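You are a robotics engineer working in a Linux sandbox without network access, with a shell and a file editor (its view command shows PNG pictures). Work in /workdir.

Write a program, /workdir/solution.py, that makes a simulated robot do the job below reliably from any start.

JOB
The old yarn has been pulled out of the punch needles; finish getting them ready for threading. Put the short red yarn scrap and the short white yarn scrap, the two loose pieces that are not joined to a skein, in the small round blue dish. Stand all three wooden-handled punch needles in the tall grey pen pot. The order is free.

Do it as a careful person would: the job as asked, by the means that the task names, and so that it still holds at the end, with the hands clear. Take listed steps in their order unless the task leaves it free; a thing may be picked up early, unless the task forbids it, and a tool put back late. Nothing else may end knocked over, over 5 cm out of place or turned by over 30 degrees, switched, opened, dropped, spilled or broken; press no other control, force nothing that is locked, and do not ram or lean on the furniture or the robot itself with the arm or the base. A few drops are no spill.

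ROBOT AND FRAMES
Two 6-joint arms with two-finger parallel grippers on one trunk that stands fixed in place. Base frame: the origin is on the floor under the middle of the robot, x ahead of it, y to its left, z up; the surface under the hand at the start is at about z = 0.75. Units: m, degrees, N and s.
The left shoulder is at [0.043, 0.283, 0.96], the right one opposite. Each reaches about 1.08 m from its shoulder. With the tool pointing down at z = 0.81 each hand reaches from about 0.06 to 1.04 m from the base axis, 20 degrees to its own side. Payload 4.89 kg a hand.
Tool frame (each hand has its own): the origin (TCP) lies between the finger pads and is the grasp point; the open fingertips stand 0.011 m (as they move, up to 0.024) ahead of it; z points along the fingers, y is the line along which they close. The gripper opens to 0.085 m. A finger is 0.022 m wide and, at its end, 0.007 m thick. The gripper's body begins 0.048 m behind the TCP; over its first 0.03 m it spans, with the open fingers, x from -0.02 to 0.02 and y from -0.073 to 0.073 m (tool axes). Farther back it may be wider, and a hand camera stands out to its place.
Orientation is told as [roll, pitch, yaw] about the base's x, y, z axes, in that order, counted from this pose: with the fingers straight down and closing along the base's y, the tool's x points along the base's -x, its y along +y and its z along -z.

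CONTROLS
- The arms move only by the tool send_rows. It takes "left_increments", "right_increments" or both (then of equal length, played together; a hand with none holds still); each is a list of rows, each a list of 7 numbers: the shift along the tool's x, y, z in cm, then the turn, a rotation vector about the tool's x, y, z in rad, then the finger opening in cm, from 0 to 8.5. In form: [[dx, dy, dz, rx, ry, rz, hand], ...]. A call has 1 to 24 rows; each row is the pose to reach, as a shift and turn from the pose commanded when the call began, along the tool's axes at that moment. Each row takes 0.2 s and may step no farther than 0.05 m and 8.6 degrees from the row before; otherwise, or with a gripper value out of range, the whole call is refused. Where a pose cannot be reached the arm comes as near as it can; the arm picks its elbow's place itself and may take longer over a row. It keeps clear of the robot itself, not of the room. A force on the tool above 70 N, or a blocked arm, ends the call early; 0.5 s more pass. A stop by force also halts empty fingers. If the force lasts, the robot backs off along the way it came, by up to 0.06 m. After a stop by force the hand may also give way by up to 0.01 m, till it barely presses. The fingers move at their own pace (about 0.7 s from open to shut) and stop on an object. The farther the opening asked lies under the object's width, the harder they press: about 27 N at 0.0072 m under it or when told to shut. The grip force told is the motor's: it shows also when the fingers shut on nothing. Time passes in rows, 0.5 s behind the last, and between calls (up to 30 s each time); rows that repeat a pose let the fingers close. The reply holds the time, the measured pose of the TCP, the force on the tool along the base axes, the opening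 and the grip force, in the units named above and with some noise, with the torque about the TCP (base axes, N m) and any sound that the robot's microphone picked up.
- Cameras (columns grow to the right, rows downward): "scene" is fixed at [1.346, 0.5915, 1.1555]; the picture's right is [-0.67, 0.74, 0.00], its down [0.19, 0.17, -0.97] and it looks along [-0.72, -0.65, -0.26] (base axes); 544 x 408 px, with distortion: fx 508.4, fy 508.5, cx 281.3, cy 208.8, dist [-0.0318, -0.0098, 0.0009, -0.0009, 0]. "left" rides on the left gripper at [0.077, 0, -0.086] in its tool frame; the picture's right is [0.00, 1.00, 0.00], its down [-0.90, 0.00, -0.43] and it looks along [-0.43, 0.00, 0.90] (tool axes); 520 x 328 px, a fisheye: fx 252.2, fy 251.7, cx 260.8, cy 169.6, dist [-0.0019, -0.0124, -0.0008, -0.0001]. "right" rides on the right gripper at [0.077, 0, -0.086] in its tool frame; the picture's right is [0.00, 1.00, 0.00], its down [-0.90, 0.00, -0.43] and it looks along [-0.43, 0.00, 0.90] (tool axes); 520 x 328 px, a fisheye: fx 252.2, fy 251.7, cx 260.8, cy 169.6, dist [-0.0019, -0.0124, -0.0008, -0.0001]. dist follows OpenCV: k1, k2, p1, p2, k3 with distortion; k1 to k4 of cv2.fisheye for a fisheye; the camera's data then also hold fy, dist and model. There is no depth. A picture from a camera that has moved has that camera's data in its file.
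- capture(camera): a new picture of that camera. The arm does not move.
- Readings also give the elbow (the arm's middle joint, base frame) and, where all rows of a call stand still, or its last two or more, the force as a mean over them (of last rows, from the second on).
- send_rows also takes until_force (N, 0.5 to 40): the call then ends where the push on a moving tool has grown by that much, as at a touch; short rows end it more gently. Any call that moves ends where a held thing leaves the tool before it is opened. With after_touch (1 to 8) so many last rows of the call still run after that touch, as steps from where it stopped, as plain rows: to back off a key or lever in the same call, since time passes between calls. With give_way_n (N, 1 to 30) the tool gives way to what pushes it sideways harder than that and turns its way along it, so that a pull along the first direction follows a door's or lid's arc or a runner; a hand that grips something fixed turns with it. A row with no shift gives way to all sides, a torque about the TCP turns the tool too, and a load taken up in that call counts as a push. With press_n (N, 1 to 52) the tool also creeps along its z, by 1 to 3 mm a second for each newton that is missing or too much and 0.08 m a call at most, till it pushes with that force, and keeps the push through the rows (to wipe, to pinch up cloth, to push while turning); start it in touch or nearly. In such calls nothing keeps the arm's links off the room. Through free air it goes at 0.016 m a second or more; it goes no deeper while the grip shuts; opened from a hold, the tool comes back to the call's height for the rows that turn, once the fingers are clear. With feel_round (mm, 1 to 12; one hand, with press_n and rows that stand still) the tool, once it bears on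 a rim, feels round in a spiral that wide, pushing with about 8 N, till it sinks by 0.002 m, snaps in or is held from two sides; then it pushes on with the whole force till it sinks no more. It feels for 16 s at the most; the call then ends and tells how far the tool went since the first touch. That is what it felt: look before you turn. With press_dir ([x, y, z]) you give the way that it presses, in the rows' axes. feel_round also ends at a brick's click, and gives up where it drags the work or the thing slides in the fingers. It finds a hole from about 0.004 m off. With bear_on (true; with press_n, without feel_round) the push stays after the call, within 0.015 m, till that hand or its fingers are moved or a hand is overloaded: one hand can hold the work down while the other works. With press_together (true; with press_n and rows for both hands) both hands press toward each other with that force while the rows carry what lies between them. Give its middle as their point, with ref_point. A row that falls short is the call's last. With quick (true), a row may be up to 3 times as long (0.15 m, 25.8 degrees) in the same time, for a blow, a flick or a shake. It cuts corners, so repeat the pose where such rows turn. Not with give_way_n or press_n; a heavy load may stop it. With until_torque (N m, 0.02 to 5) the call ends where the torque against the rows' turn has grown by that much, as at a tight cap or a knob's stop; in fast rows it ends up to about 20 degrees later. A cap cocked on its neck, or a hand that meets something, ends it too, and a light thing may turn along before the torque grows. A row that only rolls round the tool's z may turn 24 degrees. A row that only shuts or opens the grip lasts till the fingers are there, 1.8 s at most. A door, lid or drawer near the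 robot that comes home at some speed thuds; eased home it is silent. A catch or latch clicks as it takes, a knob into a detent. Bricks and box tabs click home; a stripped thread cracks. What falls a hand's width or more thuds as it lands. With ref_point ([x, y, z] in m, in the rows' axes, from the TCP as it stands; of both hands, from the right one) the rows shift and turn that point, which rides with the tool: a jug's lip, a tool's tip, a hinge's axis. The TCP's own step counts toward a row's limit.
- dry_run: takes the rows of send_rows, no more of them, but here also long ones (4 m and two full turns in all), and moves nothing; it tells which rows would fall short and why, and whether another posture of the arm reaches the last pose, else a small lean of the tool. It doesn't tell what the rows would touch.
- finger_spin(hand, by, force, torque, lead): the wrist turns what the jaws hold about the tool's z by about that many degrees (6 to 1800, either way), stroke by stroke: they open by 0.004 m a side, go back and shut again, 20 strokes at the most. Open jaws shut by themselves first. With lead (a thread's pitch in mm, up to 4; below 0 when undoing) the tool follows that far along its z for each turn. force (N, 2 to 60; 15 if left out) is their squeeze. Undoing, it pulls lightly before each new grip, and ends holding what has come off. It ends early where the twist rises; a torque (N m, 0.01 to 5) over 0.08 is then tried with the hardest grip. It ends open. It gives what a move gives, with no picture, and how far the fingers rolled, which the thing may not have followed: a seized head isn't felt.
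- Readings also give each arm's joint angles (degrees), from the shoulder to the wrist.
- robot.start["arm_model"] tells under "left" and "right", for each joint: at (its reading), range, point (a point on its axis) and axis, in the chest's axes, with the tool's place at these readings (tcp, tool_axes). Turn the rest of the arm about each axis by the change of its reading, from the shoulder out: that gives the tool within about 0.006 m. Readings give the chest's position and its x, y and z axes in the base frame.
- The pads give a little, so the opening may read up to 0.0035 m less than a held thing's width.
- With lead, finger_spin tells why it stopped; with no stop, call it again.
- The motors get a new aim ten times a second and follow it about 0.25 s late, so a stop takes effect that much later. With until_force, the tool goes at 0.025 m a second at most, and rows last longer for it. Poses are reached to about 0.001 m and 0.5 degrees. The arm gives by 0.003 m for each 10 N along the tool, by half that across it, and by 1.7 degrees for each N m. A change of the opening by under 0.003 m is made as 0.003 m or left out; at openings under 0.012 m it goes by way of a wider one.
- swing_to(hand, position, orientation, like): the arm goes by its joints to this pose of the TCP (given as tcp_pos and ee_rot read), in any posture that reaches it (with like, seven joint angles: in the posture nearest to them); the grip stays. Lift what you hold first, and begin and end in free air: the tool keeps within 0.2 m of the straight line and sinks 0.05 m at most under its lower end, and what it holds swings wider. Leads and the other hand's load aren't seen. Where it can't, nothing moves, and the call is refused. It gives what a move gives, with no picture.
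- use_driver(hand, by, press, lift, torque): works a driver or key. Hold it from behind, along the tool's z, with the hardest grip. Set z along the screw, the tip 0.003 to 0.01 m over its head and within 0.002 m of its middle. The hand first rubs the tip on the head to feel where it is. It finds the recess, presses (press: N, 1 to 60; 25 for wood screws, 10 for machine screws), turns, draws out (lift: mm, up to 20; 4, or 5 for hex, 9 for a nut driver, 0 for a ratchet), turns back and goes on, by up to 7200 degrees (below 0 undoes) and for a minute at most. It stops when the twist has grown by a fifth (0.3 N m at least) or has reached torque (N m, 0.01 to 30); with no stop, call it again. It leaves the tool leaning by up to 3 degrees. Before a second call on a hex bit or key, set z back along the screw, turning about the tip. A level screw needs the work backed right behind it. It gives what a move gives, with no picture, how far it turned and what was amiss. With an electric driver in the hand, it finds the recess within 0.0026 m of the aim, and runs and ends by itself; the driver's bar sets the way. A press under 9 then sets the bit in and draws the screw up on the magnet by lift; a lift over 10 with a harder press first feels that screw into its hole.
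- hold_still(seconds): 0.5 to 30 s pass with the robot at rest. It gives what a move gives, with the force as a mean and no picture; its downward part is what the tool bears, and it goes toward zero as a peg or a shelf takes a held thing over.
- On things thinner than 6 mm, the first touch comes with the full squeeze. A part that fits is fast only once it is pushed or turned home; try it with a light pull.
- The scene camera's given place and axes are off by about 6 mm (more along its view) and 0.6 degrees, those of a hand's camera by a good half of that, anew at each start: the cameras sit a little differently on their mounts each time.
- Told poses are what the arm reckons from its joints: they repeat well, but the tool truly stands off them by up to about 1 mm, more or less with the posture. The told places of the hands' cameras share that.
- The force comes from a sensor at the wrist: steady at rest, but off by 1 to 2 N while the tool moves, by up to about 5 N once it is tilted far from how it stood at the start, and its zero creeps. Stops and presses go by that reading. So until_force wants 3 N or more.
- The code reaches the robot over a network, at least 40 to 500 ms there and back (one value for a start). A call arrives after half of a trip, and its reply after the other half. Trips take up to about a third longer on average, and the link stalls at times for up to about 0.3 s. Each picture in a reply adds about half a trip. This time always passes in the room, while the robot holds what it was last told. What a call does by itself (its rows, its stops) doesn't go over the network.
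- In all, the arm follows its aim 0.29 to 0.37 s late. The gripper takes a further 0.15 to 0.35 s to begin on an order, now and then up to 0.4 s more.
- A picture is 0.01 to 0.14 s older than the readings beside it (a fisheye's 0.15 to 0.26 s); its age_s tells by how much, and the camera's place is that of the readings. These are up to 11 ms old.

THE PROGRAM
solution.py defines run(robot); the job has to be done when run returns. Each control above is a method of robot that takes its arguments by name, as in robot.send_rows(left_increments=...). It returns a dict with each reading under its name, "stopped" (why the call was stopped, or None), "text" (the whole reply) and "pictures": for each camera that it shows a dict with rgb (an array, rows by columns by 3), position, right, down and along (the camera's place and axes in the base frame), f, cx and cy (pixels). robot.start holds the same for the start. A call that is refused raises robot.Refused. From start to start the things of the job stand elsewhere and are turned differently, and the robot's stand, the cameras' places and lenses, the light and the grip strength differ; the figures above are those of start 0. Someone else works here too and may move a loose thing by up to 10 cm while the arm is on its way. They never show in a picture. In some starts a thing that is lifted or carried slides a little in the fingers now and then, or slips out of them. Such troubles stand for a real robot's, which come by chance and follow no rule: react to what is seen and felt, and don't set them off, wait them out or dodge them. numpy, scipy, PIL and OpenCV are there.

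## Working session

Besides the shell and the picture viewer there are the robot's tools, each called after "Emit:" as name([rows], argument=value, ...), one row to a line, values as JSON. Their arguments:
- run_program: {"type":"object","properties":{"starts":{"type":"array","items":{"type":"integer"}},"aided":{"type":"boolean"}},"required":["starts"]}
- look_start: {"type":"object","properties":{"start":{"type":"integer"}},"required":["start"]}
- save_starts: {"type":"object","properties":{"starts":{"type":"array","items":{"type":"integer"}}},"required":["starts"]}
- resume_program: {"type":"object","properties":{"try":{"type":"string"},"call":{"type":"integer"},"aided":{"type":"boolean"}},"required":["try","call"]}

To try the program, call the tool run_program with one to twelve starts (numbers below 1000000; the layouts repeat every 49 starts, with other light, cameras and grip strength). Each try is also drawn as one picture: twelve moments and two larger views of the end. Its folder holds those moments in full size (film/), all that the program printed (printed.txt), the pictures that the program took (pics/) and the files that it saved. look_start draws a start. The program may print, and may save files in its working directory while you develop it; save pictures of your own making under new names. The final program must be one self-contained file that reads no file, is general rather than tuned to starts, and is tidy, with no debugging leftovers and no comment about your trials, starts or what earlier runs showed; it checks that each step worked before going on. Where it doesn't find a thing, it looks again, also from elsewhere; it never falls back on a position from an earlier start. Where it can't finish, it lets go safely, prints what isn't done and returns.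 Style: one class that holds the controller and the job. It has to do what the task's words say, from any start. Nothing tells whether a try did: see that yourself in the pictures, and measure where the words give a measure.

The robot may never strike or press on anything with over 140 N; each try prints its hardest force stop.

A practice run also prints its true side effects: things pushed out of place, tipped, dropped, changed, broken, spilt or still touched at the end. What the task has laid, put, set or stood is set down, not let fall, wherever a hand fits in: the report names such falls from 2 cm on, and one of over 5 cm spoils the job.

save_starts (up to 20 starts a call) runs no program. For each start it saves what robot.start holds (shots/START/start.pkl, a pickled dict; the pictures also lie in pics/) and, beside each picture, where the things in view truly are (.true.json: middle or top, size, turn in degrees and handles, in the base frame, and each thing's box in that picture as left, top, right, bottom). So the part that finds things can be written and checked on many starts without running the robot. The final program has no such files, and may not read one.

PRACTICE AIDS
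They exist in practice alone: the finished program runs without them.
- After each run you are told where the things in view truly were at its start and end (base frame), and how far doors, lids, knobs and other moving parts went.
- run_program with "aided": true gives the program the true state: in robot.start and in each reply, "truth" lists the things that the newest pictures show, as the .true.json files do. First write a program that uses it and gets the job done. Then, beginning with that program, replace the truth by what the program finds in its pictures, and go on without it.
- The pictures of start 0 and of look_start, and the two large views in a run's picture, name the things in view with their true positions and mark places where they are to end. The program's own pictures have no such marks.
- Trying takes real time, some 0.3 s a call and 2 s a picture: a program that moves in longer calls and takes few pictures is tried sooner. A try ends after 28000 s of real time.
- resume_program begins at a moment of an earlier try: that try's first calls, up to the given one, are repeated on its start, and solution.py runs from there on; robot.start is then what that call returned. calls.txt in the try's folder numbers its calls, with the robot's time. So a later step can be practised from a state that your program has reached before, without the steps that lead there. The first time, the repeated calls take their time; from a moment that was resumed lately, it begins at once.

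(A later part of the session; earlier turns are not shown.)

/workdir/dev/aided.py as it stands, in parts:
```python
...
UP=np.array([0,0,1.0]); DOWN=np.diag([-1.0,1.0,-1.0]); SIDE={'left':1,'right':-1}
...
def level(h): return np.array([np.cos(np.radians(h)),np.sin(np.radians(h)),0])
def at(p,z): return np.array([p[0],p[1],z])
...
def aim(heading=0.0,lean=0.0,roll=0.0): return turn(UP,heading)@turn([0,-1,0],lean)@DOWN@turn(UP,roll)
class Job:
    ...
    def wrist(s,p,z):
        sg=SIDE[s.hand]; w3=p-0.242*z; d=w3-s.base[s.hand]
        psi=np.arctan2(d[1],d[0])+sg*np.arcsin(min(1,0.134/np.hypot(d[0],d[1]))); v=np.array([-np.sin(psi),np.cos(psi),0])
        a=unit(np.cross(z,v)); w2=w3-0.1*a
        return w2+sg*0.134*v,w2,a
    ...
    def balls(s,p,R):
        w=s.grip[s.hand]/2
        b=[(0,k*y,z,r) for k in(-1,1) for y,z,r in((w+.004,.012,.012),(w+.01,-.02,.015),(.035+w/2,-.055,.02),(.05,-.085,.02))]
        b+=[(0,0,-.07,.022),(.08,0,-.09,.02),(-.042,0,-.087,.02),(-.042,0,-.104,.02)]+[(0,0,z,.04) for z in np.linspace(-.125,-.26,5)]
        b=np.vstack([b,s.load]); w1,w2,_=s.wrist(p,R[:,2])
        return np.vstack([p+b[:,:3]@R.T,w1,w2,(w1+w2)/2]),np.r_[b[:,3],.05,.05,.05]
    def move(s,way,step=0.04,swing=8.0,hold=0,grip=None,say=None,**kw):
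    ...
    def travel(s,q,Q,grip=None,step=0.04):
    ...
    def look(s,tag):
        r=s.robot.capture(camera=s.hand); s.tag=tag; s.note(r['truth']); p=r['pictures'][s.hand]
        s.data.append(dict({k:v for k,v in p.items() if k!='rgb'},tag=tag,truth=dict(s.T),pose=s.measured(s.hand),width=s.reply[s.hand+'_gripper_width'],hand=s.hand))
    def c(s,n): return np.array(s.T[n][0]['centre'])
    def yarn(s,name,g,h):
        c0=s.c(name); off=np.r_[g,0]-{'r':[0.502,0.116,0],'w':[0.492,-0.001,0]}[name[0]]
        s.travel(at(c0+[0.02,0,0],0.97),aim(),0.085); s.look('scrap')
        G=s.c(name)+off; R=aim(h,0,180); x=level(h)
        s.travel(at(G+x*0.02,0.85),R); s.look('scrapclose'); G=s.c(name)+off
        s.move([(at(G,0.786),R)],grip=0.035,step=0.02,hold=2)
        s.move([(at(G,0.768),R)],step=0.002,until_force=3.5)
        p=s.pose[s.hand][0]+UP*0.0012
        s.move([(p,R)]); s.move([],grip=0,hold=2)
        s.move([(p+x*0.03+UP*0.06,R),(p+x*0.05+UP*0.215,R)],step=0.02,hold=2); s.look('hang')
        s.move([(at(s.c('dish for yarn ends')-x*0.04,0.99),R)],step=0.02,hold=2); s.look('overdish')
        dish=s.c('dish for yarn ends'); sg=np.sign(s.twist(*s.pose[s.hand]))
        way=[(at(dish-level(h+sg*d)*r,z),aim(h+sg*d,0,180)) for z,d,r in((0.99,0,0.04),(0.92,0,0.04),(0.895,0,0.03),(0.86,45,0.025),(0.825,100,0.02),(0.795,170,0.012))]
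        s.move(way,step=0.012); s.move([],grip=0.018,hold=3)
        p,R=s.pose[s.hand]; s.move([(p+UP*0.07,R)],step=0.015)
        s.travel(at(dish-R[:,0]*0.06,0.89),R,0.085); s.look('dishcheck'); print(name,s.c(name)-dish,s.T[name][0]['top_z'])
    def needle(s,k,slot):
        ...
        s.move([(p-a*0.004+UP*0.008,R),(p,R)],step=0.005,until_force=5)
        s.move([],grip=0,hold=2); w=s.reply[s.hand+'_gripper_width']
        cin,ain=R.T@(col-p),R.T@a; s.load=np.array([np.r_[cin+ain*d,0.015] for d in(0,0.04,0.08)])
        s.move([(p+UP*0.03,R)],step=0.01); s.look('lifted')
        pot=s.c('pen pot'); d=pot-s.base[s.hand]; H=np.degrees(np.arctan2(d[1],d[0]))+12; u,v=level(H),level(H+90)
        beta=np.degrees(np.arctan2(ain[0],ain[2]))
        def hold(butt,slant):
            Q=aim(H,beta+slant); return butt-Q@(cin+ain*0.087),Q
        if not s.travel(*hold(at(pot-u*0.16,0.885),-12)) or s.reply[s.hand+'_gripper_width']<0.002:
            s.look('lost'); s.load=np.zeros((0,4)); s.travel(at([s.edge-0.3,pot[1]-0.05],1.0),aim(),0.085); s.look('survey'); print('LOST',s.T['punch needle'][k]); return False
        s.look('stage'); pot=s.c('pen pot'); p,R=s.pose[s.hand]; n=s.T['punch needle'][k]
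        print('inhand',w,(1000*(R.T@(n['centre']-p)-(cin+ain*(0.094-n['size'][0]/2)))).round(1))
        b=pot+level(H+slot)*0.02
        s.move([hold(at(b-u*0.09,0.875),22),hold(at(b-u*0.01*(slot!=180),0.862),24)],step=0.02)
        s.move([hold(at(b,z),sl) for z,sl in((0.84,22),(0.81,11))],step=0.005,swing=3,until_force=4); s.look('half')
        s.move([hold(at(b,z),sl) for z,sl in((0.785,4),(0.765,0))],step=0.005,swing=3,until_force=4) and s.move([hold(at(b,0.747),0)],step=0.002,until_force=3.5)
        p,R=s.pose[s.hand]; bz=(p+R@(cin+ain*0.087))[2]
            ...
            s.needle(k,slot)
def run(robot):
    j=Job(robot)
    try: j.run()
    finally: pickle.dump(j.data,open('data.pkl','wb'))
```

View /workdir/view/a.png

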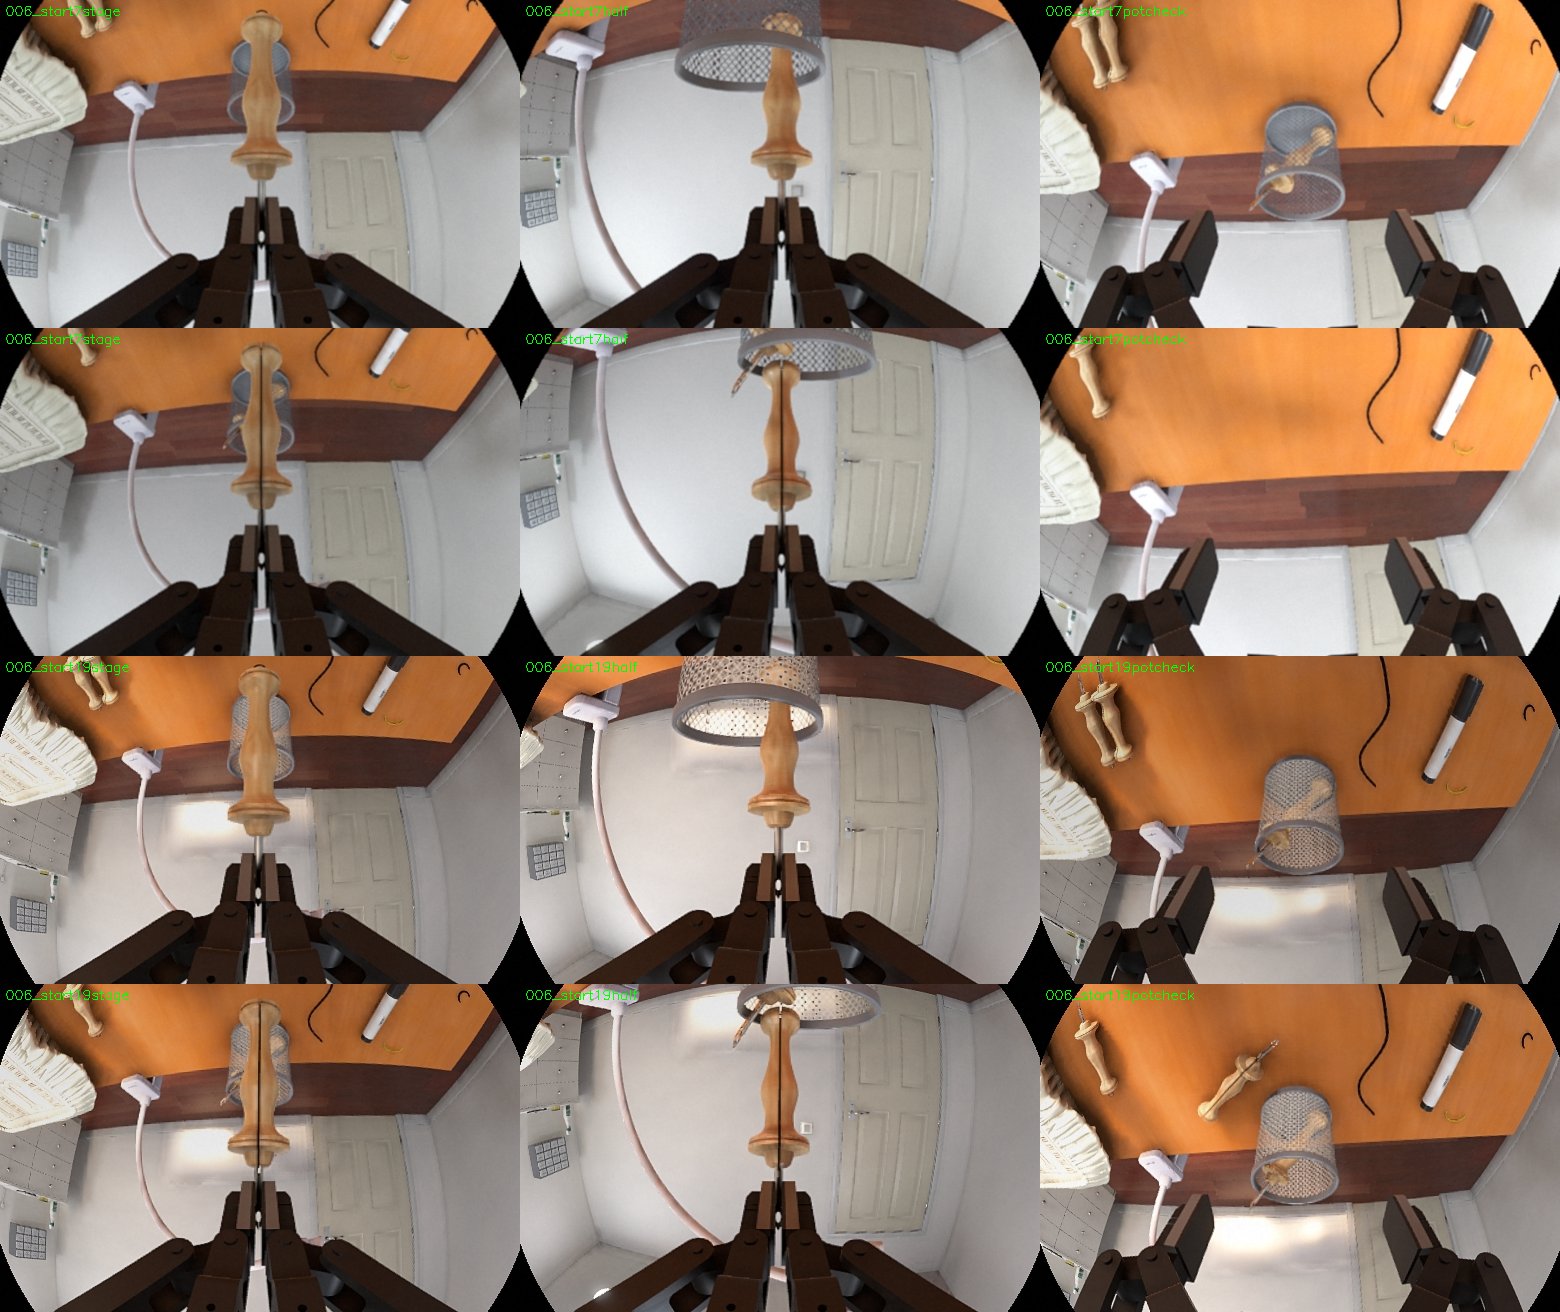

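```bash
cd /workdir; python3 - <<'E'
s=open('dev/aided.py').read()
a=s.index("        if not s.travel(*hold(at(pot-u*0.16"); b=s.index("def run(robot):")
s=s[:a]+'''        if not s.travel(*hold(at(pot-u*0.15-v*0.07,0.895),-18)) or s.reply[s.hand+'_gripper_width']<0.002:
            s.look('lost'); s.load=np.zeros((0,4)); s.view(at([s.edge-0.25,pot[1]-0.05],0.75),0.35,'survey'); print('LOST',s.T['punch needle'][k]); return False
        s.look('stage'); pot=s.c('pen pot'); p,R=s.pose[s.hand]; n=s.T['punch needle'][k]
        ih=(1000*(R.T@(n['centre']-p)-(cin+ain*(0.094-n['size'][0]/2)))).round(0)
        b=pot+v*0.0195*slot
        path=[(0,.862,24),(0.004,.84,22),(.005,.81,15),(.005,.785,11),(.005,.768,9),(.005,.75,9)] if slot else [(0,.862,25),(.004,.84,25),(.012,.81,25),(.018,.785,25),(.02,.768,26),(.02,.75,26)]
        way=[hold(at(b+u*d,z),sl) for d,z,sl in path]
        s.move([hold(at(b-u*0.09,0.895),24),hold(at(b-u*0.02,0.885),26),way[0]],step=0.02)
        s.move(way[1:-1],step=0.005,swing=3,until_force=3.5) and s.move(way[-1:],step=0.002,until_force=3.5)
        p,R=s.pose[s.hand]; bz=(p+R@(cin+ain*0.087))[2]
        if bz>0.79: print('BLOCKED',bz); s.look('half'); return None
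        s.move([],grip=0.016,hold=3); s.load=np.zeros((0,4))
        s.move([(p-R[:,2]*0.03,R),(p-R[:,2]*0.03-u*0.05,R)],step=0.012)
        s.view(at(pot,0.83),0.22,'potcheck')
        print(ih,'z',round(bz,4),[(((np.array(n['centre'])-s.c('pen pot'))@np.array([u,v,UP]).T*1000).round().astype(int).tolist(),round(n['yaw']-H)%360) for n in s.T['punch needle'][::-1] if n['centre'][2]>0.78])
        return True
    def view(s,target,height,tag):
        d=target-s.base[s.hand]; H=np.degrees(np.arctan2(d[1],d[0])+SIDE[s.hand]*np.arcsin(0.134/np.hypot(d[0],d[1])))+SIDE[s.hand]*18
        for lean in range(10,66,5):
            R=aim(H,lean,180); p=target+height*(UP-level(H)*np.tan(np.radians(0.85*(lean-10))))-R@[0.077,0,-0.086]
            b,r=s.balls(p,R); high=b[:,2]+r>1.0
            if np.linalg.norm(s.wrist(p,R[:,2])[0]-s.base[s.hand])<0.795 and (b[high,0]+r[high]).max()<s.edge-0.145: break
        s.travel(p,R,0.085); s.look(tag)
    def run(s):
        s.hand='right'; s.travel(np.array([0.5,-0.47,1.12]),aim()); s.hand='left'
        s.view(np.array([0.47,0.02,0.75]),0.4,'survey'); s.view(np.array([0.75,0.05,0.75]),0.4,'survey')
        s.view(s.c('dish for yarn ends'),0.22,'dishcheck')
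        s.yarn('white yarn scrap',[0.43,0.008],-12); s.yarn('red yarn scrap',[0.443,0.128],-10)
        s.view(at(s.c('pen pot'),0.83),0.22,'potcheck')
        for k,slot in ((2,0),(1,1),(0,-1)):
            for i in range(2):
                if k==2 or i: s.view(np.array(s.T['punch needle'][k]['centre']),0.25,'needles')
                r=s.needle(k,slot)
                if r is None: return
                if r: break
                n=s.T['punch needle'][k]
                if abs(n['yaw'])<125 or abs(n['centre'][2]-0.764)>0.003: break
'''+s[b:]
s=s.replace("s.travel(at(c0+[0.02,0,0],0.97),aim(),0.085); s.look('scrap')","s.view(c0,0.3,'scrap')")
s=s.replace("print(name,s.c(name)-dish,s.T[name][0]['top_z'])","print(name[0],s.c(name)-dish,s.T[name][0]['top_z'])")
open('dev/aided.py','w').write(s)
E
cp dev/aided.py solution.py
```

```text
(no output)
```

Emit:
run_program(starts=[7,19,24,0,3,5,8,12], aided=true)

```text
start 7: the program ran to its end; ended at 126 s after 62 calls; force stops 0; side effects: needle is still touched; black skein is still touched; picture: runs/007_start7/film.png
truly, at the start (base frame, m): white yarn scrap middle [0.442, -0.051, 0.753]; dish for yarn ends middle [0.612, -0.048, 0.773], turned 68.0 degrees; red yarn scrap middle [0.452, 0.066, 0.753]; punch needle middle [0.851, -0.067, 0.764], turned 171.0 degrees; pen pot middle [1.018, 0.142, 0.799], turned 88.0 degrees; punch needle middle [0.849, -0.036, 0.764], turned 168.0 degrees; punch needle middle [0.842, -0.001, 0.764], turned 170.0 degrees; yarn skein middle [0.614, 0.35, 0.79], turned 90.0 degrees; red yarn middle [0.645, 0.161, 0.753]; yarn skein middle [0.739, 0.38, 0.79], turned 90.0 degrees; embroidery frame middle [0.845, -0.38, 0.787], turned 90.0 degrees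; phone holder's jaw middle [1.019, 0.201, 1.034], slid to -0.0 (shut 0.0, open 0.02); black yarn middle [0.862, 0.246, 0.754]
truly, at the end (base frame, m): white yarn scrap middle [0.608, -0.05, 0.761]; dish for yarn ends middle [0.612, -0.048, 0.773], turned 68.0 degrees; red yarn scrap middle [0.613, -0.041, 0.763]; punch needle middle [0.851, -0.067, 0.764], turned 171.0 degrees; pen pot middle [1.018, 0.142, 0.799], turned 88.0 degrees; punch needle middle [0.849, -0.036, 0.764], turned 168.0 degrees; punch needle middle [0.997, 0.144, 0.879], turned 176.0 degrees; phone holder's jaw middle [1.019, 0.201, 1.034], slid to -0.0 (shut 0.0, open 0.02); black yarn middle [0.862, 0.247, 0.754]; marker pen middle [0.92, 0.315, 0.759], turned 168.0 degrees; yarn skein middle [0.74, 0.388, 0.791], turned 91.0 degrees; red yarn middle [0.645, 0.161, 0.753]; yarn skein middle [0.614, 0.35, 0.79], turned 90.0 degrees
truly, parts that move: phone holder's jaw slides from 0 (shut) to 20 (open) mm: -0 at the start, -0 to -0 on the way, -0 at the end
w [-0.004 -0.002 -0.012] 0.776
r [ 0.001  0.007 -0.01 ] 0.77
None t 125.4 [0.9613 0.1465 0.9346] err [-10.2   1.1  58.6] 1.1 w 0.0039 stopped in row 11 (left hand): the arm was blocked (forearm  [('the left forearm leant on something, up to 22 N', '')]
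BLOCKED 0.8254579338493089

start 19: the program ran to its end; ended at 229 s after 100 calls; force stops 0; side effects: red skein was pushed out of place; picture: runs/007_start19/film.png
truly, at the start (base frame, m): white yarn scrap middle [0.492, -0.101, 0.753]; dish for yarn ends middle [0.704, -0.041, 0.773], turned -100.0 degrees; red yarn scrap middle [0.502, 0.016, 0.753]; punch needle middle [0.901, -0.117, 0.764], turned 171.0 degrees; pen pot middle [1.04, 0.098, 0.799], turned 168.0 degrees; punch needle middle [0.899, -0.086, 0.764], turned 168.0 degrees; punch needle middle [0.892, -0.051, 0.764], turned 170.0 degrees; yarn skein middle [0.664, 0.3, 0.79], turned 90.0 degrees; red yarn middle [0.695, 0.111, 0.753]; yarn skein middle [0.789, 0.33, 0.79], turned 90.0 degrees
truly, at the end (base frame, m): dish for yarn ends middle [0.704, -0.041, 0.773], turned -100.0 degrees; red yarn scrap middle [0.704, -0.034, 0.763]; punch needle middle [1.034, 0.079, 0.819], turned 171.0 degrees; pen pot middle [1.039, 0.098, 0.799], turned 168.0 degrees; punch needle middle [1.037, 0.117, 0.82], turned 162.0 degrees; punch needle middle [1.031, 0.099, 0.812], turned 169.0 degrees; phone holder's jaw middle [1.069, 0.151, 1.034], slid to -0.0 (shut 0.0, open 0.02); black yarn middle [0.883, 0.192, 0.754]; marker pen middle [0.97, 0.265, 0.759], turned 168.0 degrees; yellow yarn snippet middle [1.061, 0.301, 0.751]; red yarn middle [0.665, 0.124, 0.754]; yarn skein middle [0.817, 0.366, 0.79], turned 92.0 degrees; black yarn snippet middle [0.93, 0.379, 0.751]; yarn skein middle [0.607, 0.317, 0.79], turned 66.0 degrees
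truly, parts that move: phone holder's jaw slides from 0 (shut) to 20 (open) mm: -0 at the start, -0 to -0 on the way, -0 at the end
 stopped in row 8 (left hand): the force on the tool changed  [('hardest press of base, trunk or arm so far', '65 N')]
None t 175.8 [1.0139 0.1206 0.8821] err [0.  0.  0.1] 0.0 w 0.016  [('hardest press of base, trunk or arm so far', '65 N')]
None t 178.2 [0.9367 0.1294 0.8938] err [-0.3  0.5 -0.5] 0.1 w 0.016  [('hardest press of base, trunk or arm so far', '65 N')]
None t 183.9 [0.9319 0.0921 0.9274] err [-0.4 -0.2 -0. ] 0.3 w 0.0852  [('hardest press of base, trunk or arm so far', '65 N')]
None t 186.3 [0.931  0.0845 0.9346] err [-0.2  0.2 -0. ] 0.1 w 0.0852  [('hardest press of base, trunk or arm so far', '65 N')]
[-2.  1.  2.] z 0.7593 [([-7, 0, 13], 175), ([-4, 19, 21], 166)]
None t 191.2 [ 0.8298 -0.1054  0.8225] err [-0.1  0.3 -0.8] 0.3 w 0.024  [('hardest press of base, trunk or arm so far', '65 N')]
None t 194.2 [ 0.8345 -0.1061  0.7775] err [-0.4  0.4 -0.7] 0.3 w 0.024  [('hardest press of base, trunk or arm so far', '65 N')]
None t 196.2 [ 0.8344 -0.106   0.7775] err [-0.5  0.5 -0.7] 0.3 w 0.004  [('hardest press of base, trunk or arm so far', '65 N')]
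None t 197.8 [ 0.8344 -0.106   0.8072] err [-0.5  0.5 -1. ] 0.3 w 0.004  [('hardest press of base, trunk or arm so far', '65 N')]
None t 203.7 [0.8948 0.0134 0.9833] err [-0.1  0.2 -0.4] 0.4 w 0.004  [('hardest press of base, trunk or arm so far', '65 N')]
None t 206.1 [0.909  0.0415 1.0185] err [-0.2 -0.2 -0.4] 0.3 w 0.004  [('hardest press of base, trunk or arm so far', '65 N')]
None t 209.8 [0.9739 0.086  0.9719] err [-0.6  0.6 -0.3] 0.2 w 0.004  [('hardest press of base, trunk or arm so far', '65 N')]
None t 214.6 [1.0097 0.0818 0.89  ] err [-0.2  0.2 -0.7] 0.2 w 0.004  [('hardest press of base, trunk or arm so far', '65 N')]
None t 216.6 [1.0098 0.082  0.885 ] err [-0.1  0.4 12.3] 0.3 w 0.004 stopped in row 6 (left hand): the force on the tool changed  [('hardest press of base, trunk or arm so far', '65 N')]
None t 218.4 [1.0098 0.082  0.8851] err [0.  0.  0.1] 0.1 w 0.016  [('hardest press of base, trunk or arm so far', '65 N')]
None t 220.8 [0.9331 0.09   0.8971] err [ 0.3 -0.4 -0.1] 0.1 w 0.016  [('hardest press of base, trunk or arm so far', '65 N')]
None t 226.4 [0.9318 0.0851 0.9286] err [ 0.3 -0.3  0.7] 0.4 w 0.0848  [('hardest press of base, trunk or arm so far', '65 N')]
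None t 228.8 [0.9317 0.0837 0.9347] err [ 0.5 -0.6  0.1] 0.1 w 0.0848  [('hardest press of base, trunk or arm so far', '65 N')]
[-2. -0.  3.] z 0.7624 [([-8, 0, 13], 175), ([-4, 19, 21], 168), ([-3, -19, 20], 177)]

start 24: the program ran to its end; ended at 230 s after 99 calls; force stops 0; side effects: none; picture: runs/007_start24/film.png
truly, at the start (base frame, m): white yarn scrap middle [0.442, -0.101, 0.753]; dish for yarn ends middle [0.675, -0.1, 0.773], turned -81.0 degrees; red yarn scrap middle [0.452, 0.016, 0.753]; punch needle middle [0.851, -0.117, 0.764], turned 171.0 degrees; pen pot middle [1.002, -0.037, 0.799], turned 161.0 degrees; punch needle middle [0.849, -0.086, 0.764], turned 168.0 degrees; punch needle middle [0.842, -0.051, 0.764], turned 170.0 degrees; yarn skein middle [0.614, 0.3, 0.79], turned 90.0 degrees; red yarn middle [0.645, 0.111, 0.753]; yarn skein middle [0.739, 0.33, 0.79], turned 90.0 degrees; black yarn middle [0.861, 0.197, 0.754]; phone holder's jaw middle [1.019, 0.152, 1.034], slid to -0.0 (shut 0.0, open 0.02); marker pen middle [0.92, 0.265, 0.759], turned 168.0 degrees
truly, at the end (base frame, m): dish for yarn ends middle [0.675, -0.1, 0.773], turned -81.0 degrees; red yarn scrap middle [0.676, -0.097, 0.766]; punch needle middle [0.992, -0.054, 0.819], turned 164.0 degrees; pen pot middle [1.001, -0.037, 0.799], turned 161.0 degrees; punch needle middle [1.002, -0.018, 0.82], turned 161.0 degrees; punch needle middle [0.993, -0.035, 0.812], turned 162.0 degrees; phone holder's jaw middle [1.019, 0.152, 1.034], slid to -0.0 (shut 0.0, open 0.02); black yarn middle [0.861, 0.197, 0.754]; red yarn middle [0.645, 0.111, 0.753]; marker pen middle [0.92, 0.265, 0.759], turned 168.0 degrees; yellow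 yarn snippet middle [1.011, 0.301, 0.751]; embroidery frame middle [0.845, -0.429, 0.787], turned 90.0 degrees; yarn skein middle [0.739, 0.33, 0.79], turned 90.0 degrees
truly, parts that move: phone holder's jaw slides from 0 (shut) to 20 (open) mm: -0 at the start, -0 to -0 on the way, -0 at the end
he tool changed  [('hardest press of base, trunk or arm so far', '47 N')]
None t 177.3 [ 0.9803 -0.0112  0.8827] err [-0.1 -0.1  0.1] 0.0 w 0.0161  [('hardest press of base, trunk or arm so far', '47 N')]
None t 179.7 [0.9055 0.0069 0.8953] err [ 0.2 -0.6  0.4] 0.1 w 0.0161  [('hardest press of base, trunk or arm so far', '47 N')]
None t 185.4 [ 0.8958 -0.029   0.9273] err [ 0.3 -0.8 -0.2] 0.3 w 0.0851  [('hardest press of base, trunk or arm so far', '47 N')]
None t 187.9 [ 0.8938 -0.037   0.9345] err [ 0.4 -1.  -0.1] 0.3 w 0.0851  [('hardest press of base, trunk or arm so far', '47 N')]
[-1. -0.  1.] z 0.7599 [([-7, 0, 13], 176), ([-3, 20, 21], 175)]
None t 191.8 [ 0.7801 -0.1069  0.8238] err [ 0.2 -1.2  0.5] 0.2 w 0.0235  [('hardest press of base, trunk or arm so far', '47 N')]
None t 195.0 [ 0.7848 -0.1073  0.7789] err [-0.1 -0.8  0.7] 0.2 w 0.0235  [('hardest press of base, trunk or arm so far', '47 N')]
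None t 196.7 [ 0.7847 -0.1072  0.7788] err [-0.2 -0.7  0.6] 0.2 w 0.004  [('hardest press of base, trunk or arm so far', '47 N')]
None t 198.3 [ 0.785  -0.1072  0.8085] err [ 0.1 -0.7  0.3] 0.2 w 0.004  [('hardest press of base, trunk or arm so far', '47 N')]
None t 204.3 [ 0.8502 -0.0822  0.9841] err [ 0.7 -0.8  0.3] 0.2 w 0.004  [('hardest press of base, trunk or arm so far', '47 N')]
None t 206.8 [ 0.8652 -0.0766  1.019 ] err [ 0.4 -1.2  0.1] 0.2 w 0.004  [('hardest press of base, trunk or arm so far', '47 N')]
None t 210.3 [ 0.9358 -0.041   0.9724] err [ 0.4 -0.2  0.2] 0.2 w 0.004  [('hardest press of base, trunk or arm so far', '47 N')]
None t 215.2 [ 0.9705 -0.0498  0.8907] err [ 0.5 -0.4 -0. ] 0.3 w 0.004  [('hardest press of base, trunk or arm so far', '47 N')]
None t 217.5 [ 0.9705 -0.0501  0.8825] err [ 0.5 -0.7  9.8] 0.4 w 0.004 stopped in row 8 (left hand): the force on the tool changed  [('hardest press of base, trunk or arm so far', '47 N')]
None t 219.3 [ 0.9705 -0.0501  0.8827] err [0.  0.  0.2] 0.5 w 0.0161  [('hardest press of base, trunk or arm so far', '47 N')]
None t 221.8 [ 0.895  -0.0312  0.8939] err [-0.4  0.4 -0.8] 0.0 w 0.0161  [('hardest press of base, trunk or arm so far', '47 N')]
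None t 227.5 [ 0.8926 -0.035   0.9264] err [-0.3  0.2 -1.1] 0.2 w 0.0851  [('hardest press of base, trunk or arm so far', '47 N')]
None t 229.9 [ 0.8923 -0.0358  0.9335] err [-0.1  0.1 -1.1] 0.3 w 0.0851  [('hardest press of base, trunk or arm so far', '47 N')]
[-2. -1.  1.] z 0.7599 [([-8, 0, 13], 176), ([-4, 19, 21], 175), ([-5, -19, 20], 178)]

start 0: the program ran to its end; ended at 234 s after 100 calls; force stops 0; side effects: none; picture: runs/007_start0/film.png
truly, at the start (base frame, m): white yarn scrap middle [0.492, -0.001, 0.753]; dish for yarn ends middle [0.709, 0.067, 0.773], turned 134.0 degrees; red yarn scrap middle [0.502, 0.116, 0.753]; punch needle middle [0.901, -0.017, 0.764], turned 171.0 degrees; pen pot middle [1.048, 0.145, 0.799], turned 12.0 degrees; punch needle middle [0.899, 0.014, 0.764], turned 168.0 degrees; punch needle middle [0.892, 0.049, 0.764], turned 170.0 degrees; yarn skein middle [0.664, 0.4, 0.79], turned 90.0 degrees; red yarn middle [0.695, 0.211, 0.753]
truly, at the end (base frame, m): white yarn scrap middle [0.702, 0.07, 0.761]; dish for yarn ends middle [0.709, 0.067, 0.773], turned 134.0 degrees; red yarn scrap middle [0.709, 0.074, 0.763]; punch needle middle [1.042, 0.128, 0.819], turned 176.0 degrees; pen pot middle [1.047, 0.147, 0.799], turned 13.0 degrees; punch needle middle [1.044, 0.166, 0.82], turned 166.0 degrees; punch needle middle [1.039, 0.148, 0.813], turned 179.0 degrees; phone holder's jaw middle [1.069, 0.251, 1.034], slid to -0.0 (shut 0.0, open 0.02); black yarn middle [0.912, 0.296, 0.754]; marker pen middle [0.97, 0.365, 0.759], turned 168.0 degrees; red yarn middle [0.695, 0.211, 0.753]; yellow yarn snippet middle [1.061, 0.401, 0.751]; yarn skein middle [0.789, 0.43, 0.79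], turned 90.0 degrees; black yarn snippet middle [0.93, 0.479, 0.751]; yarn skein middle [0.664, 0.4, 0.79], turned 90.0 degrees
truly, parts that move: phone holder's jaw slides from 0 (shut) to 20 (open) mm: -0 at the start, -0 to -0 on the way, -0 at the end
004 stopped in row 7 (left hand): the force on the tool changed  [('hardest press of base, trunk or arm so far', '55 N')]
None t 180.2 [1.0199 0.1674 0.8829] err [0.  0.  0.1] 0.0 w 0.0159  [('hardest press of base, trunk or arm so far', '55 N')]
None t 182.6 [0.9429 0.1724 0.8957] err [0.3 0.3 0.7] 0.0 w 0.0159  [('hardest press of base, trunk or arm so far', '55 N')]
None t 188.3 [0.9412 0.1347 0.9282] err [-0.1  0.3  0.7] 0.4 w 0.0853  [('hardest press of base, trunk or arm so far', '55 N')]
None t 190.8 [0.9406 0.1265 0.9349] err [-0.4  0.3  0.3] 0.4 w 0.0853  [('hardest press of base, trunk or arm so far', '55 N')]
[ 0.  3. -1.] z 0.7606 [([-8, 0, 14], 183), ([-4, 19, 21], 172)]
None t 195.1 [ 0.8285 -0.0046  0.8233] err [-1.4  1.1 -0. ] 0.5 w 0.0244  [('hardest press of base, trunk or arm so far', '55 N')]
None t 198.4 [ 0.8333 -0.0052  0.7791] err [-1.6  1.3  0.9] 0.4 w 0.0244  [('hardest press of base, trunk or arm so far', '55 N')]
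None t 200.1 [ 0.8332 -0.0053  0.7789] err [-0.1 -0.1 -0.2] 0.1 w 0.004  [('hardest press of base, trunk or arm so far', '55 N')]
None t 201.6 [ 0.8349 -0.0063  0.8072] err [ 0.   0.2 -1. ] 0.3 w 0.004  [('hardest press of base, trunk or arm so far', '55 N')]
None t 207.7 [0.9014 0.0641 0.9799] err [ 0.3 -0.2 -0.5] 0.2 w 0.004  [('hardest press of base, trunk or arm so far', '55 N')]
None t 210.3 [0.9204 0.0849 1.0184] err [ 0.3  0.3 -0.5] 0.3 w 0.004  [('hardest press of base, trunk or arm so far', '55 N')]
None t 213.9 [0.983  0.1314 0.9718] err [-0.1  0.1 -0.4] 0.1 w 0.004  [('hardest press of base, trunk or arm so far', '55 N')]
None t 218.8 [1.0188 0.1292 0.8895] err [ 0.1  0.  -1.2] 0.2 w 0.004  [('hardest press of base, trunk or arm so far', '55 N')]
None t 220.8 [1.0189 0.1288 0.8853] err [ 0.2 -0.4 12.6] 0.2 w 0.004 stopped in row 6 (left hand): the force on the tool changed  [('hardest press of base, trunk or arm so far', '55 N')]
None t 222.8 [1.0188 0.1288 0.8853] err [-0.1  0.   0. ] 0.0 w 0.0159  [('hardest press of base, trunk or arm so far', '55 N')]
None t 225.3 [0.9413 0.1341 0.8979] err [-0.4  0.6  0.4] 0.0 w 0.0159  [('hardest press of base, trunk or arm so far', '55 N')]
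None t 231.0 [0.9411 0.1294 0.9286] err [0.8 0.4 0.6] 0.3 w 0.0853  [('hardest press of base, trunk or arm so far', '55 N')]
None t 233.4 [0.9406 0.1283 0.9352] err [0.6 0.3 0.6] 0.3 w 0.0853  [('hardest press of base, trunk or arm so far', '55 N')]
[2. 1. 1.] z 0.7627 [([-8, 1, 14], 182), ([-4, 19, 21], 169), ([-4, -19, 20], 179)]

start 3: the program ran to its end; ended at 217 s after 100 calls; force stops 0; side effects: none; picture: runs/007_start3/film.png
truly, at the start (base frame, m): white yarn scrap middle [0.392, -0.051, 0.753]; dish for yarn ends middle [0.564, -0.043, 0.773], turned 155.0 degrees; red yarn scrap middle [0.402, 0.066, 0.753]; punch needle middle [0.801, -0.067, 0.764], turned 171.0 degrees; pen pot middle [0.96, 0.049, 0.799], turned -171.0 degrees; punch needle middle [0.799, -0.036, 0.764], turned 168.0 degrees; punch needle middle [0.792, -0.001, 0.764], turned 170.0 degrees; red yarn middle [0.595, 0.161, 0.753]; yarn skein middle [0.564, 0.35, 0.79], turned 90.0 degrees; yarn skein middle [0.689, 0.38, 0.79], turned 90.0 degrees; black yarn middle [0.812, 0.246, 0.754]
truly, at the end (base frame, m): white yarn scrap middle [0.558, -0.042, 0.761]; dish for yarn ends middle [0.564, -0.043, 0.773], turned 155.0 degrees; red yarn scrap middle [0.563, -0.036, 0.763]; punch needle middle [0.953, 0.031, 0.819], turned 170.0 degrees; pen pot middle [0.961, 0.049, 0.799], turned -170.0 degrees; punch needle middle [0.96, 0.069, 0.821], turned 152.0 degrees; punch needle middle [0.953, 0.051, 0.813], turned 168.0 degrees; phone holder's jaw middle [0.969, 0.201, 1.034], slid to -0.0 (shut 0.0, open 0.02); black yarn middle [0.812, 0.246, 0.754]; marker pen middle [0.87, 0.315, 0.759], turned 168.0 degrees; red yarn middle [0.595, 0.161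, 0.753]; yellow yarn snippet middle [0.961, 0.351, 0.751]; yarn skein middle [0.689, 0.38, 0.79], turned 90.0 degrees; black yarn snippet middle [0.83, 0.429, 0.751]; yarn skein middle [0.564, 0.35, 0.79], turned 90.0 degrees; embroidery frame middle [0.795, -0.38, 0.787], turned 90.0 degrees
truly, parts that move: phone holder's jaw slides from 0 (shut) to 20 (open) mm: -0 at the start, -0 to -0 on the way, -0 at the end
row 8 (left hand): the force on the tool changed  [('hardest press of base, trunk or arm so far', '67 N')]
None t 166.7 [0.9378 0.073  0.883 ] err [-0.1  0.   0.1] 0.0 w 0.016  [('hardest press of base, trunk or arm so far', '67 N')]
None t 169.1 [0.862  0.0866 0.8959] err [ 0.2 -0.3  0.8] 0.1 w 0.016  [('hardest press of base, trunk or arm so far', '67 N')]
None t 174.6 [0.8455 0.0485 0.929 ] err [0.7 0.1 0.1] 0.1 w 0.0853  [('hardest press of base, trunk or arm so far', '67 N')]
None t 176.7 [0.8424 0.0415 0.9355] err [ 0.6 -0.2  0.8] 0.2 w 0.0853  [('hardest press of base, trunk or arm so far', '67 N')]
[-1.  0. -0.] z 0.7603 [([-8, 0, 14], 179), ([-6, 19, 21], 165)]
None t 180.8 [ 0.73   -0.056   0.8231] err [ 0.1 -0.3 -0.2] 0.3 w 0.0235  [('hardest press of base, trunk or arm so far', '67 N')]
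None t 183.6 [ 0.7347 -0.0561  0.7788] err [-0.2  0.4  0.6] 0.3 w 0.0235  [('hardest press of base, trunk or arm so far', '67 N')]
None t 185.3 [ 0.7346 -0.0562  0.779 ] err [-0.3  0.3  0.8] 0.3 w 0.0041  [('hardest press of base, trunk or arm so far', '67 N')]
None t 186.9 [ 0.7347 -0.0562  0.8082] err [-0.2  0.3 -0. ] 0.3 w 0.0041  [('hardest press of base, trunk or arm so far', '67 N')]
None t 192.5 [ 0.81   -0.0091  0.9835] err [ 0.3 -0.1 -0.3] 0.4 w 0.0041  [('hardest press of base, trunk or arm so far', '67 N')]
None t 194.9 [0.8281 0.0021 1.019 ] err [ 0.6 -0.2  0.1] 0.2 w 0.0041  [('hardest press of base, trunk or arm so far', '67 N')]
None t 198.1 [0.8958 0.0407 0.9718] err [ 0.1 -0.4 -0.4] 0.2 w 0.0041  [('hardest press of base, trunk or arm so far', '67 N')]
None t 202.8 [0.9313 0.0344 0.891 ] err [ 0.5 -0.3  0.3] 0.5 w 0.0041  [('hardest press of base, trunk or arm so far', '67 N')]
None t 204.9 [0.931  0.0348 0.8835] err [ 0.2  0.1 10.8] 0.4 w 0.0041 stopped in row 7 (left hand): the force on the tool changed  [('hardest press of base, trunk or arm so far', '67 N')]
None t 206.6 [0.9309 0.0348 0.8835] err [-0.1  0.   0. ] 0.0 w 0.016  [('hardest press of base, trunk or arm so far', '67 N')]
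None t 209.0 [0.8548 0.049  0.8958] err [-0.1  0.4 -0.1] 0.0 w 0.016  [('hardest press of base, trunk or arm so far', '67 N')]
None t 214.5 [0.8438 0.0428 0.9291] err [0.  0.1 0.1] 0.3 w 0.0853  [('hardest press of base, trunk or arm so far', '67 N')]
None t 216.7 [0.8416 0.0417 0.9339] err [-0.2  0.  -0.8] 0.4 w 0.0853  [('hardest press of base, trunk or arm so far', '67 N')]
[-1.  0.  1.] z 0.7607 [([-8, 1, 14], 178), ([-5, 19, 22], 162), ([-5, -19, 20], 180)]

start 5: the program ran to its end; ended at 129 s after 62 calls; force stops 0; side effects: needle is still touched; red skein is still touched; picture: runs/007_start5/film.png
truly, at the start (base frame, m): white yarn scrap middle [0.442, -0.051, 0.753]; dish for yarn ends middle [0.623, -0.058, 0.773], turned 98.0 degrees; red yarn scrap middle [0.452, 0.066, 0.753]; punch needle middle [0.851, -0.067, 0.764], turned 171.0 degrees; pen pot middle [0.811, 0.151, 0.799], turned 121.0 degrees; punch needle middle [0.849, -0.036, 0.764], turned 168.0 degrees; punch needle middle [0.842, -0.001, 0.764], turned 170.0 degrees; red yarn middle [0.645, 0.161, 0.753]; yarn skein middle [0.614, 0.35, 0.79], turned 90.0 degrees; yarn skein middle [0.739, 0.38, 0.79], turned 90.0 degrees; embroidery frame middle [0.845, -0.38, 0.787], turned 90.0 degrees
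truly, at the end (base frame, m): white yarn scrap middle [0.624, -0.061, 0.766]; dish for yarn ends middle [0.623, -0.058, 0.773], turned 98.0 degrees; red yarn scrap middle [0.629, -0.055, 0.764]; punch needle middle [0.851, -0.067, 0.764], turned 171.0 degrees; pen pot middle [0.811, 0.151, 0.799], turned 121.0 degrees; punch needle middle [0.849, -0.036, 0.764], turned 168.0 degrees; punch needle middle [0.799, 0.152, 0.86], turned 173.0 degrees; red yarn middle [0.646, 0.161, 0.753]; black yarn middle [0.862, 0.246, 0.754]; yarn skein middle [0.739, 0.38, 0.79], turned 90.0 degrees; marker pen middle [0.92, 0.315, 0.759], turned 168.0 degrees; yarn skein middle [0.62, 0.351, 0.787], turned 91.0 degrees; phone holder's jaw middle [1.019, 0.201, 1.034], slid to -0.0 (shut 0.0, open 0.02); black yarn snippet middle [0.88, 0.429, 0.751]; yellow yarn snippet middle [1.011, 0.351, 0.751]
truly, parts that move: phone holder's jaw slides from 0 (shut) to 20 (open) mm: -0 at the start, -0 to -0 on the way, -0 at the end
w [ 0.001 -0.003 -0.006] 0.79
r [ 0.006  0.003 -0.009] 0.77
None t 128.5 [0.7603 0.1574 0.9111] err [-4.5  0.1 35.1] 1.0 w 0.004 stopped in row 16 (left hand): the arm was blocked (forearm  [('the left forearm leant on something, up to 48 N', ''), ('hardest press of base, trunk or arm so far', '38 N')]
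BLOCKED 0.8020796150421714

start 8: the program ran to its end; ended at 133 s after 62 calls; force stops 0; side effects: needle is still touched; picture: runs/007_start8/film.png
truly, at the start (base frame, m): white yarn scrap middle [0.392, -0.001, 0.753]; dish for yarn ends middle [0.539, 0.082, 0.773], turned 104.0 degrees; red yarn scrap middle [0.402, 0.116, 0.753]; punch needle middle [0.801, -0.017, 0.764], turned 171.0 degrees; pen pot middle [0.958, 0.103, 0.799], turned 116.0 degrees; punch needle middle [0.799, 0.014, 0.764], turned 168.0 degrees; punch needle middle [0.792, 0.049, 0.764], turned 170.0 degrees; red yarn middle [0.595, 0.211, 0.753]; embroidery frame middle [0.795, -0.33, 0.787], turned 90.0 degrees; yarn skein middle [0.564, 0.4, 0.79], turned 90.0 degrees; yarn skein middle [0.689, 0.43, 0.79], turned 90.0 degrees
truly, at the end (base frame, m): white yarn scrap middle [0.542, 0.086, 0.762]; dish for yarn ends middle [0.539, 0.082, 0.773], turned 104.0 degrees; red yarn scrap middle [0.536, 0.09, 0.768]; punch needle middle [0.801, -0.017, 0.764], turned 171.0 degrees; pen pot middle [0.958, 0.103, 0.799], turned 116.0 degrees; punch needle middle [0.799, 0.014, 0.764], turned 168.0 degrees; punch needle middle [0.953, 0.103, 0.849], turned 172.0 degrees; phone holder's jaw middle [0.969, 0.251, 1.034], slid to -0.0 (shut 0.0, open 0.02); black yarn middle [0.812, 0.296, 0.754]; marker pen middle [0.87, 0.365, 0.759], turned 168.0 degrees; yellow yarn snippet middle [0.961, 0.401, 0.751]; red yarn middle [0.595, 0.211, 0.753]; black yarn snippet middle [0.83, 0.479, 0.751]; yarn skein middle [0.689, 0.43, 0.79], turned 90.0 degrees
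truly, parts that move: phone holder's jaw slides from 0 (shut) to 20 (open) mm: -0 at the start, -0 to -0 on the way, -0 at the end
w [ 0.003  0.004 -0.009] 0.781
r [-0.003  0.008 -0.005] 0.778
None t 132.6 [0.9135 0.1087 0.8998] err [ 1.7 -0.3 23.8] 0.9 w 0.004 stopped in row 22 (left hand): the arm was blocked (forearm  [('the left forearm leant on something, up to 79 N', ''), ('hardest press of base, trunk or arm so far', '79 N')]
BLOCKED 0.7928628055757648

start 12: the program ran to its end; ended at 267 s after 100 calls; force stops 0; side effects: red skein was pushed out of place; picture: runs/007_start12/film.png
truly, at the start (base frame, m): white yarn scrap middle [0.442, -0.051, 0.753]; dish for yarn ends middle [0.701, -0.011, 0.773], turned -92.0 degrees; red yarn scrap middle [0.452, 0.066, 0.753]; punch needle middle [0.851, -0.067, 0.764], turned 171.0 degrees; pen pot middle [0.968, 0.15, 0.799], turned 66.0 degrees; punch needle middle [0.849, -0.036, 0.764], turned 168.0 degrees; punch needle middle [0.842, -0.001, 0.764], turned 170.0 degrees; yarn skein middle [0.614, 0.35, 0.79], turned 90.0 degrees; yarn skein middle [0.739, 0.38, 0.79], turned 90.0 degrees; red yarn middle [0.645, 0.161, 0.753]; phone holder's jaw middle [1.019, 0.201, 1.034], slid to -0.0 (shut 0.0, open 0.02); black yarn middle [0.862, 0.246, 0.754]
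truly, at the end (base frame, m): dish for yarn ends middle [0.701, -0.011, 0.773], turned -92.0 degrees; red yarn scrap middle [0.699, -0.004, 0.763]; punch needle middle [0.957, 0.136, 0.819], turned 165.0 degrees; pen pot middle [0.967, 0.15, 0.799], turned 66.0 degrees; punch needle middle [0.968, 0.171, 0.821], turned 164.0 degrees; punch needle middle [0.96, 0.155, 0.812], turned 158.0 degrees; phone holder's jaw middle [1.019, 0.201, 1.034], slid to -0.0 (shut 0.0, open 0.02); black yarn middle [0.869, 0.255, 0.754]; marker pen middle [0.92, 0.315, 0.759], turned 168.0 degrees; yellow yarn snippet middle [1.011, 0.351, 0.751]; red yarn middle [0.605, 0.182, 0.754]; yarn skein middle [0.741, 0.409, 0.79], turned 117.0 degrees; black yarn snippet middle [0.88, 0.429, 0.751]; yarn skein middle [0.568, 0.38, 0.79], turned 45.0 degrees
truly, parts that move: phone holder's jaw slides from 0 (shut) to 20 (open) mm: -0 at the start, -0 to -0 on the way, -0 at the end
ped in row 8 (left hand): the force on the tool changed  [('hardest press of base, trunk or arm so far', '73 N')]
None t 206.7 [0.9428 0.1716 0.8834] err [0.  0.  0.1] 0.1 w 0.016  [('hardest press of base, trunk or arm so far', '73 N')]
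None t 209.4 [0.8654 0.1776 0.8954] err [-0.3 -0.2 -0.2] 0.0 w 0.016  [('hardest press of base, trunk or arm so far', '73 N')]
None t 215.4 [0.8689 0.1414 0.9284] err [-0.4  0.   0.1] 0.2 w 0.0848  [('hardest press of base, trunk or arm so far', '73 N')]
None t 218.1 [0.8697 0.1334 0.9351] err [-0.4 -0.1 -0.3] 0.0 w 0.0848  [('hardest press of base, trunk or arm so far', '73 N')]
[-0.  0.  0.] z 0.7606 [([-8, -3, 13], 167), ([-4, 19, 21], 173)]
None t 223.5 [ 0.7797 -0.0556  0.8232] err [-0.2  0.1 -0.1] 0.3 w 0.0245  [('hardest press of base, trunk or arm so far', '73 N')]
None t 227.3 [ 0.7848 -0.0561  0.778 ] err [-0.1  0.4 -0.2] 0.3 w 0.0245  [('hardest press of base, trunk or arm so far', '73 N')]
None t 229.4 [ 0.7848 -0.0562  0.7782] err [-0.1  0.3 -0. ] 0.3 w 0.004  [('hardest press of base, trunk or arm so far', '73 N')]
None t 231.3 [ 0.7847 -0.0561  0.8079] err [-0.2  0.4 -0.3] 0.3 w 0.004  [('hardest press of base, trunk or arm so far', '73 N')]
None t 238.1 [0.8285 0.0625 0.9834] err [-0.1 -0.  -0.2] 0.1 w 0.004  [('hardest press of base, trunk or arm so far', '73 N')]
None t 240.8 [0.8383 0.0908 1.0186] err [-0.6 -0.1 -0.3] 0.3 w 0.004  [('hardest press of base, trunk or arm so far', '73 N')]
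None t 244.9 [0.9029 0.1362 0.9715] err [ 0.  -0.3 -0.7] 0.2 w 0.004  [('hardest press of base, trunk or arm so far', '73 N')]
None t 250.1 [0.9382 0.1332 0.8899] err [-0.2 -0.5 -0.8] 0.2 w 0.004  [('hardest press of base, trunk or arm so far', '73 N')]
None t 252.4 [0.9383 0.1334 0.8836] err [-0.1 -0.3 10.9] 0.3 w 0.004 stopped in row 7 (left hand): the force on the tool changed  [('hardest press of base, trunk or arm so far', '73 N')]
None t 254.5 [0.9382 0.1334 0.8837] err [-0.1  0.   0.1] 0.0 w 0.016  [('hardest press of base, trunk or arm so far', '73 N')]
None t 257.3 [0.8614 0.1394 0.896 ] err [ 0.3 -0.   0.2] 0.0 w 0.016  [('hardest press of base, trunk or arm so far', '73 N')]
None t 263.2 [0.8674 0.1362 0.9282] err [-0.3  0.9 -0.1] 0.4 w 0.0853  [('hardest press of base, trunk or arm so far', '73 N')]
None t 266.0 [0.869  0.135  0.9352] err [-0.1  0.6 -0.2] 0.2 w 0.0853  [('hardest press of base, trunk or arm so far', '73 N')]
[ 1.  0. -1.] z 0.761 [([-7, 4, 13], 163), ([-1, 21, 22], 169), ([-9, -15, 20], 170)]
```

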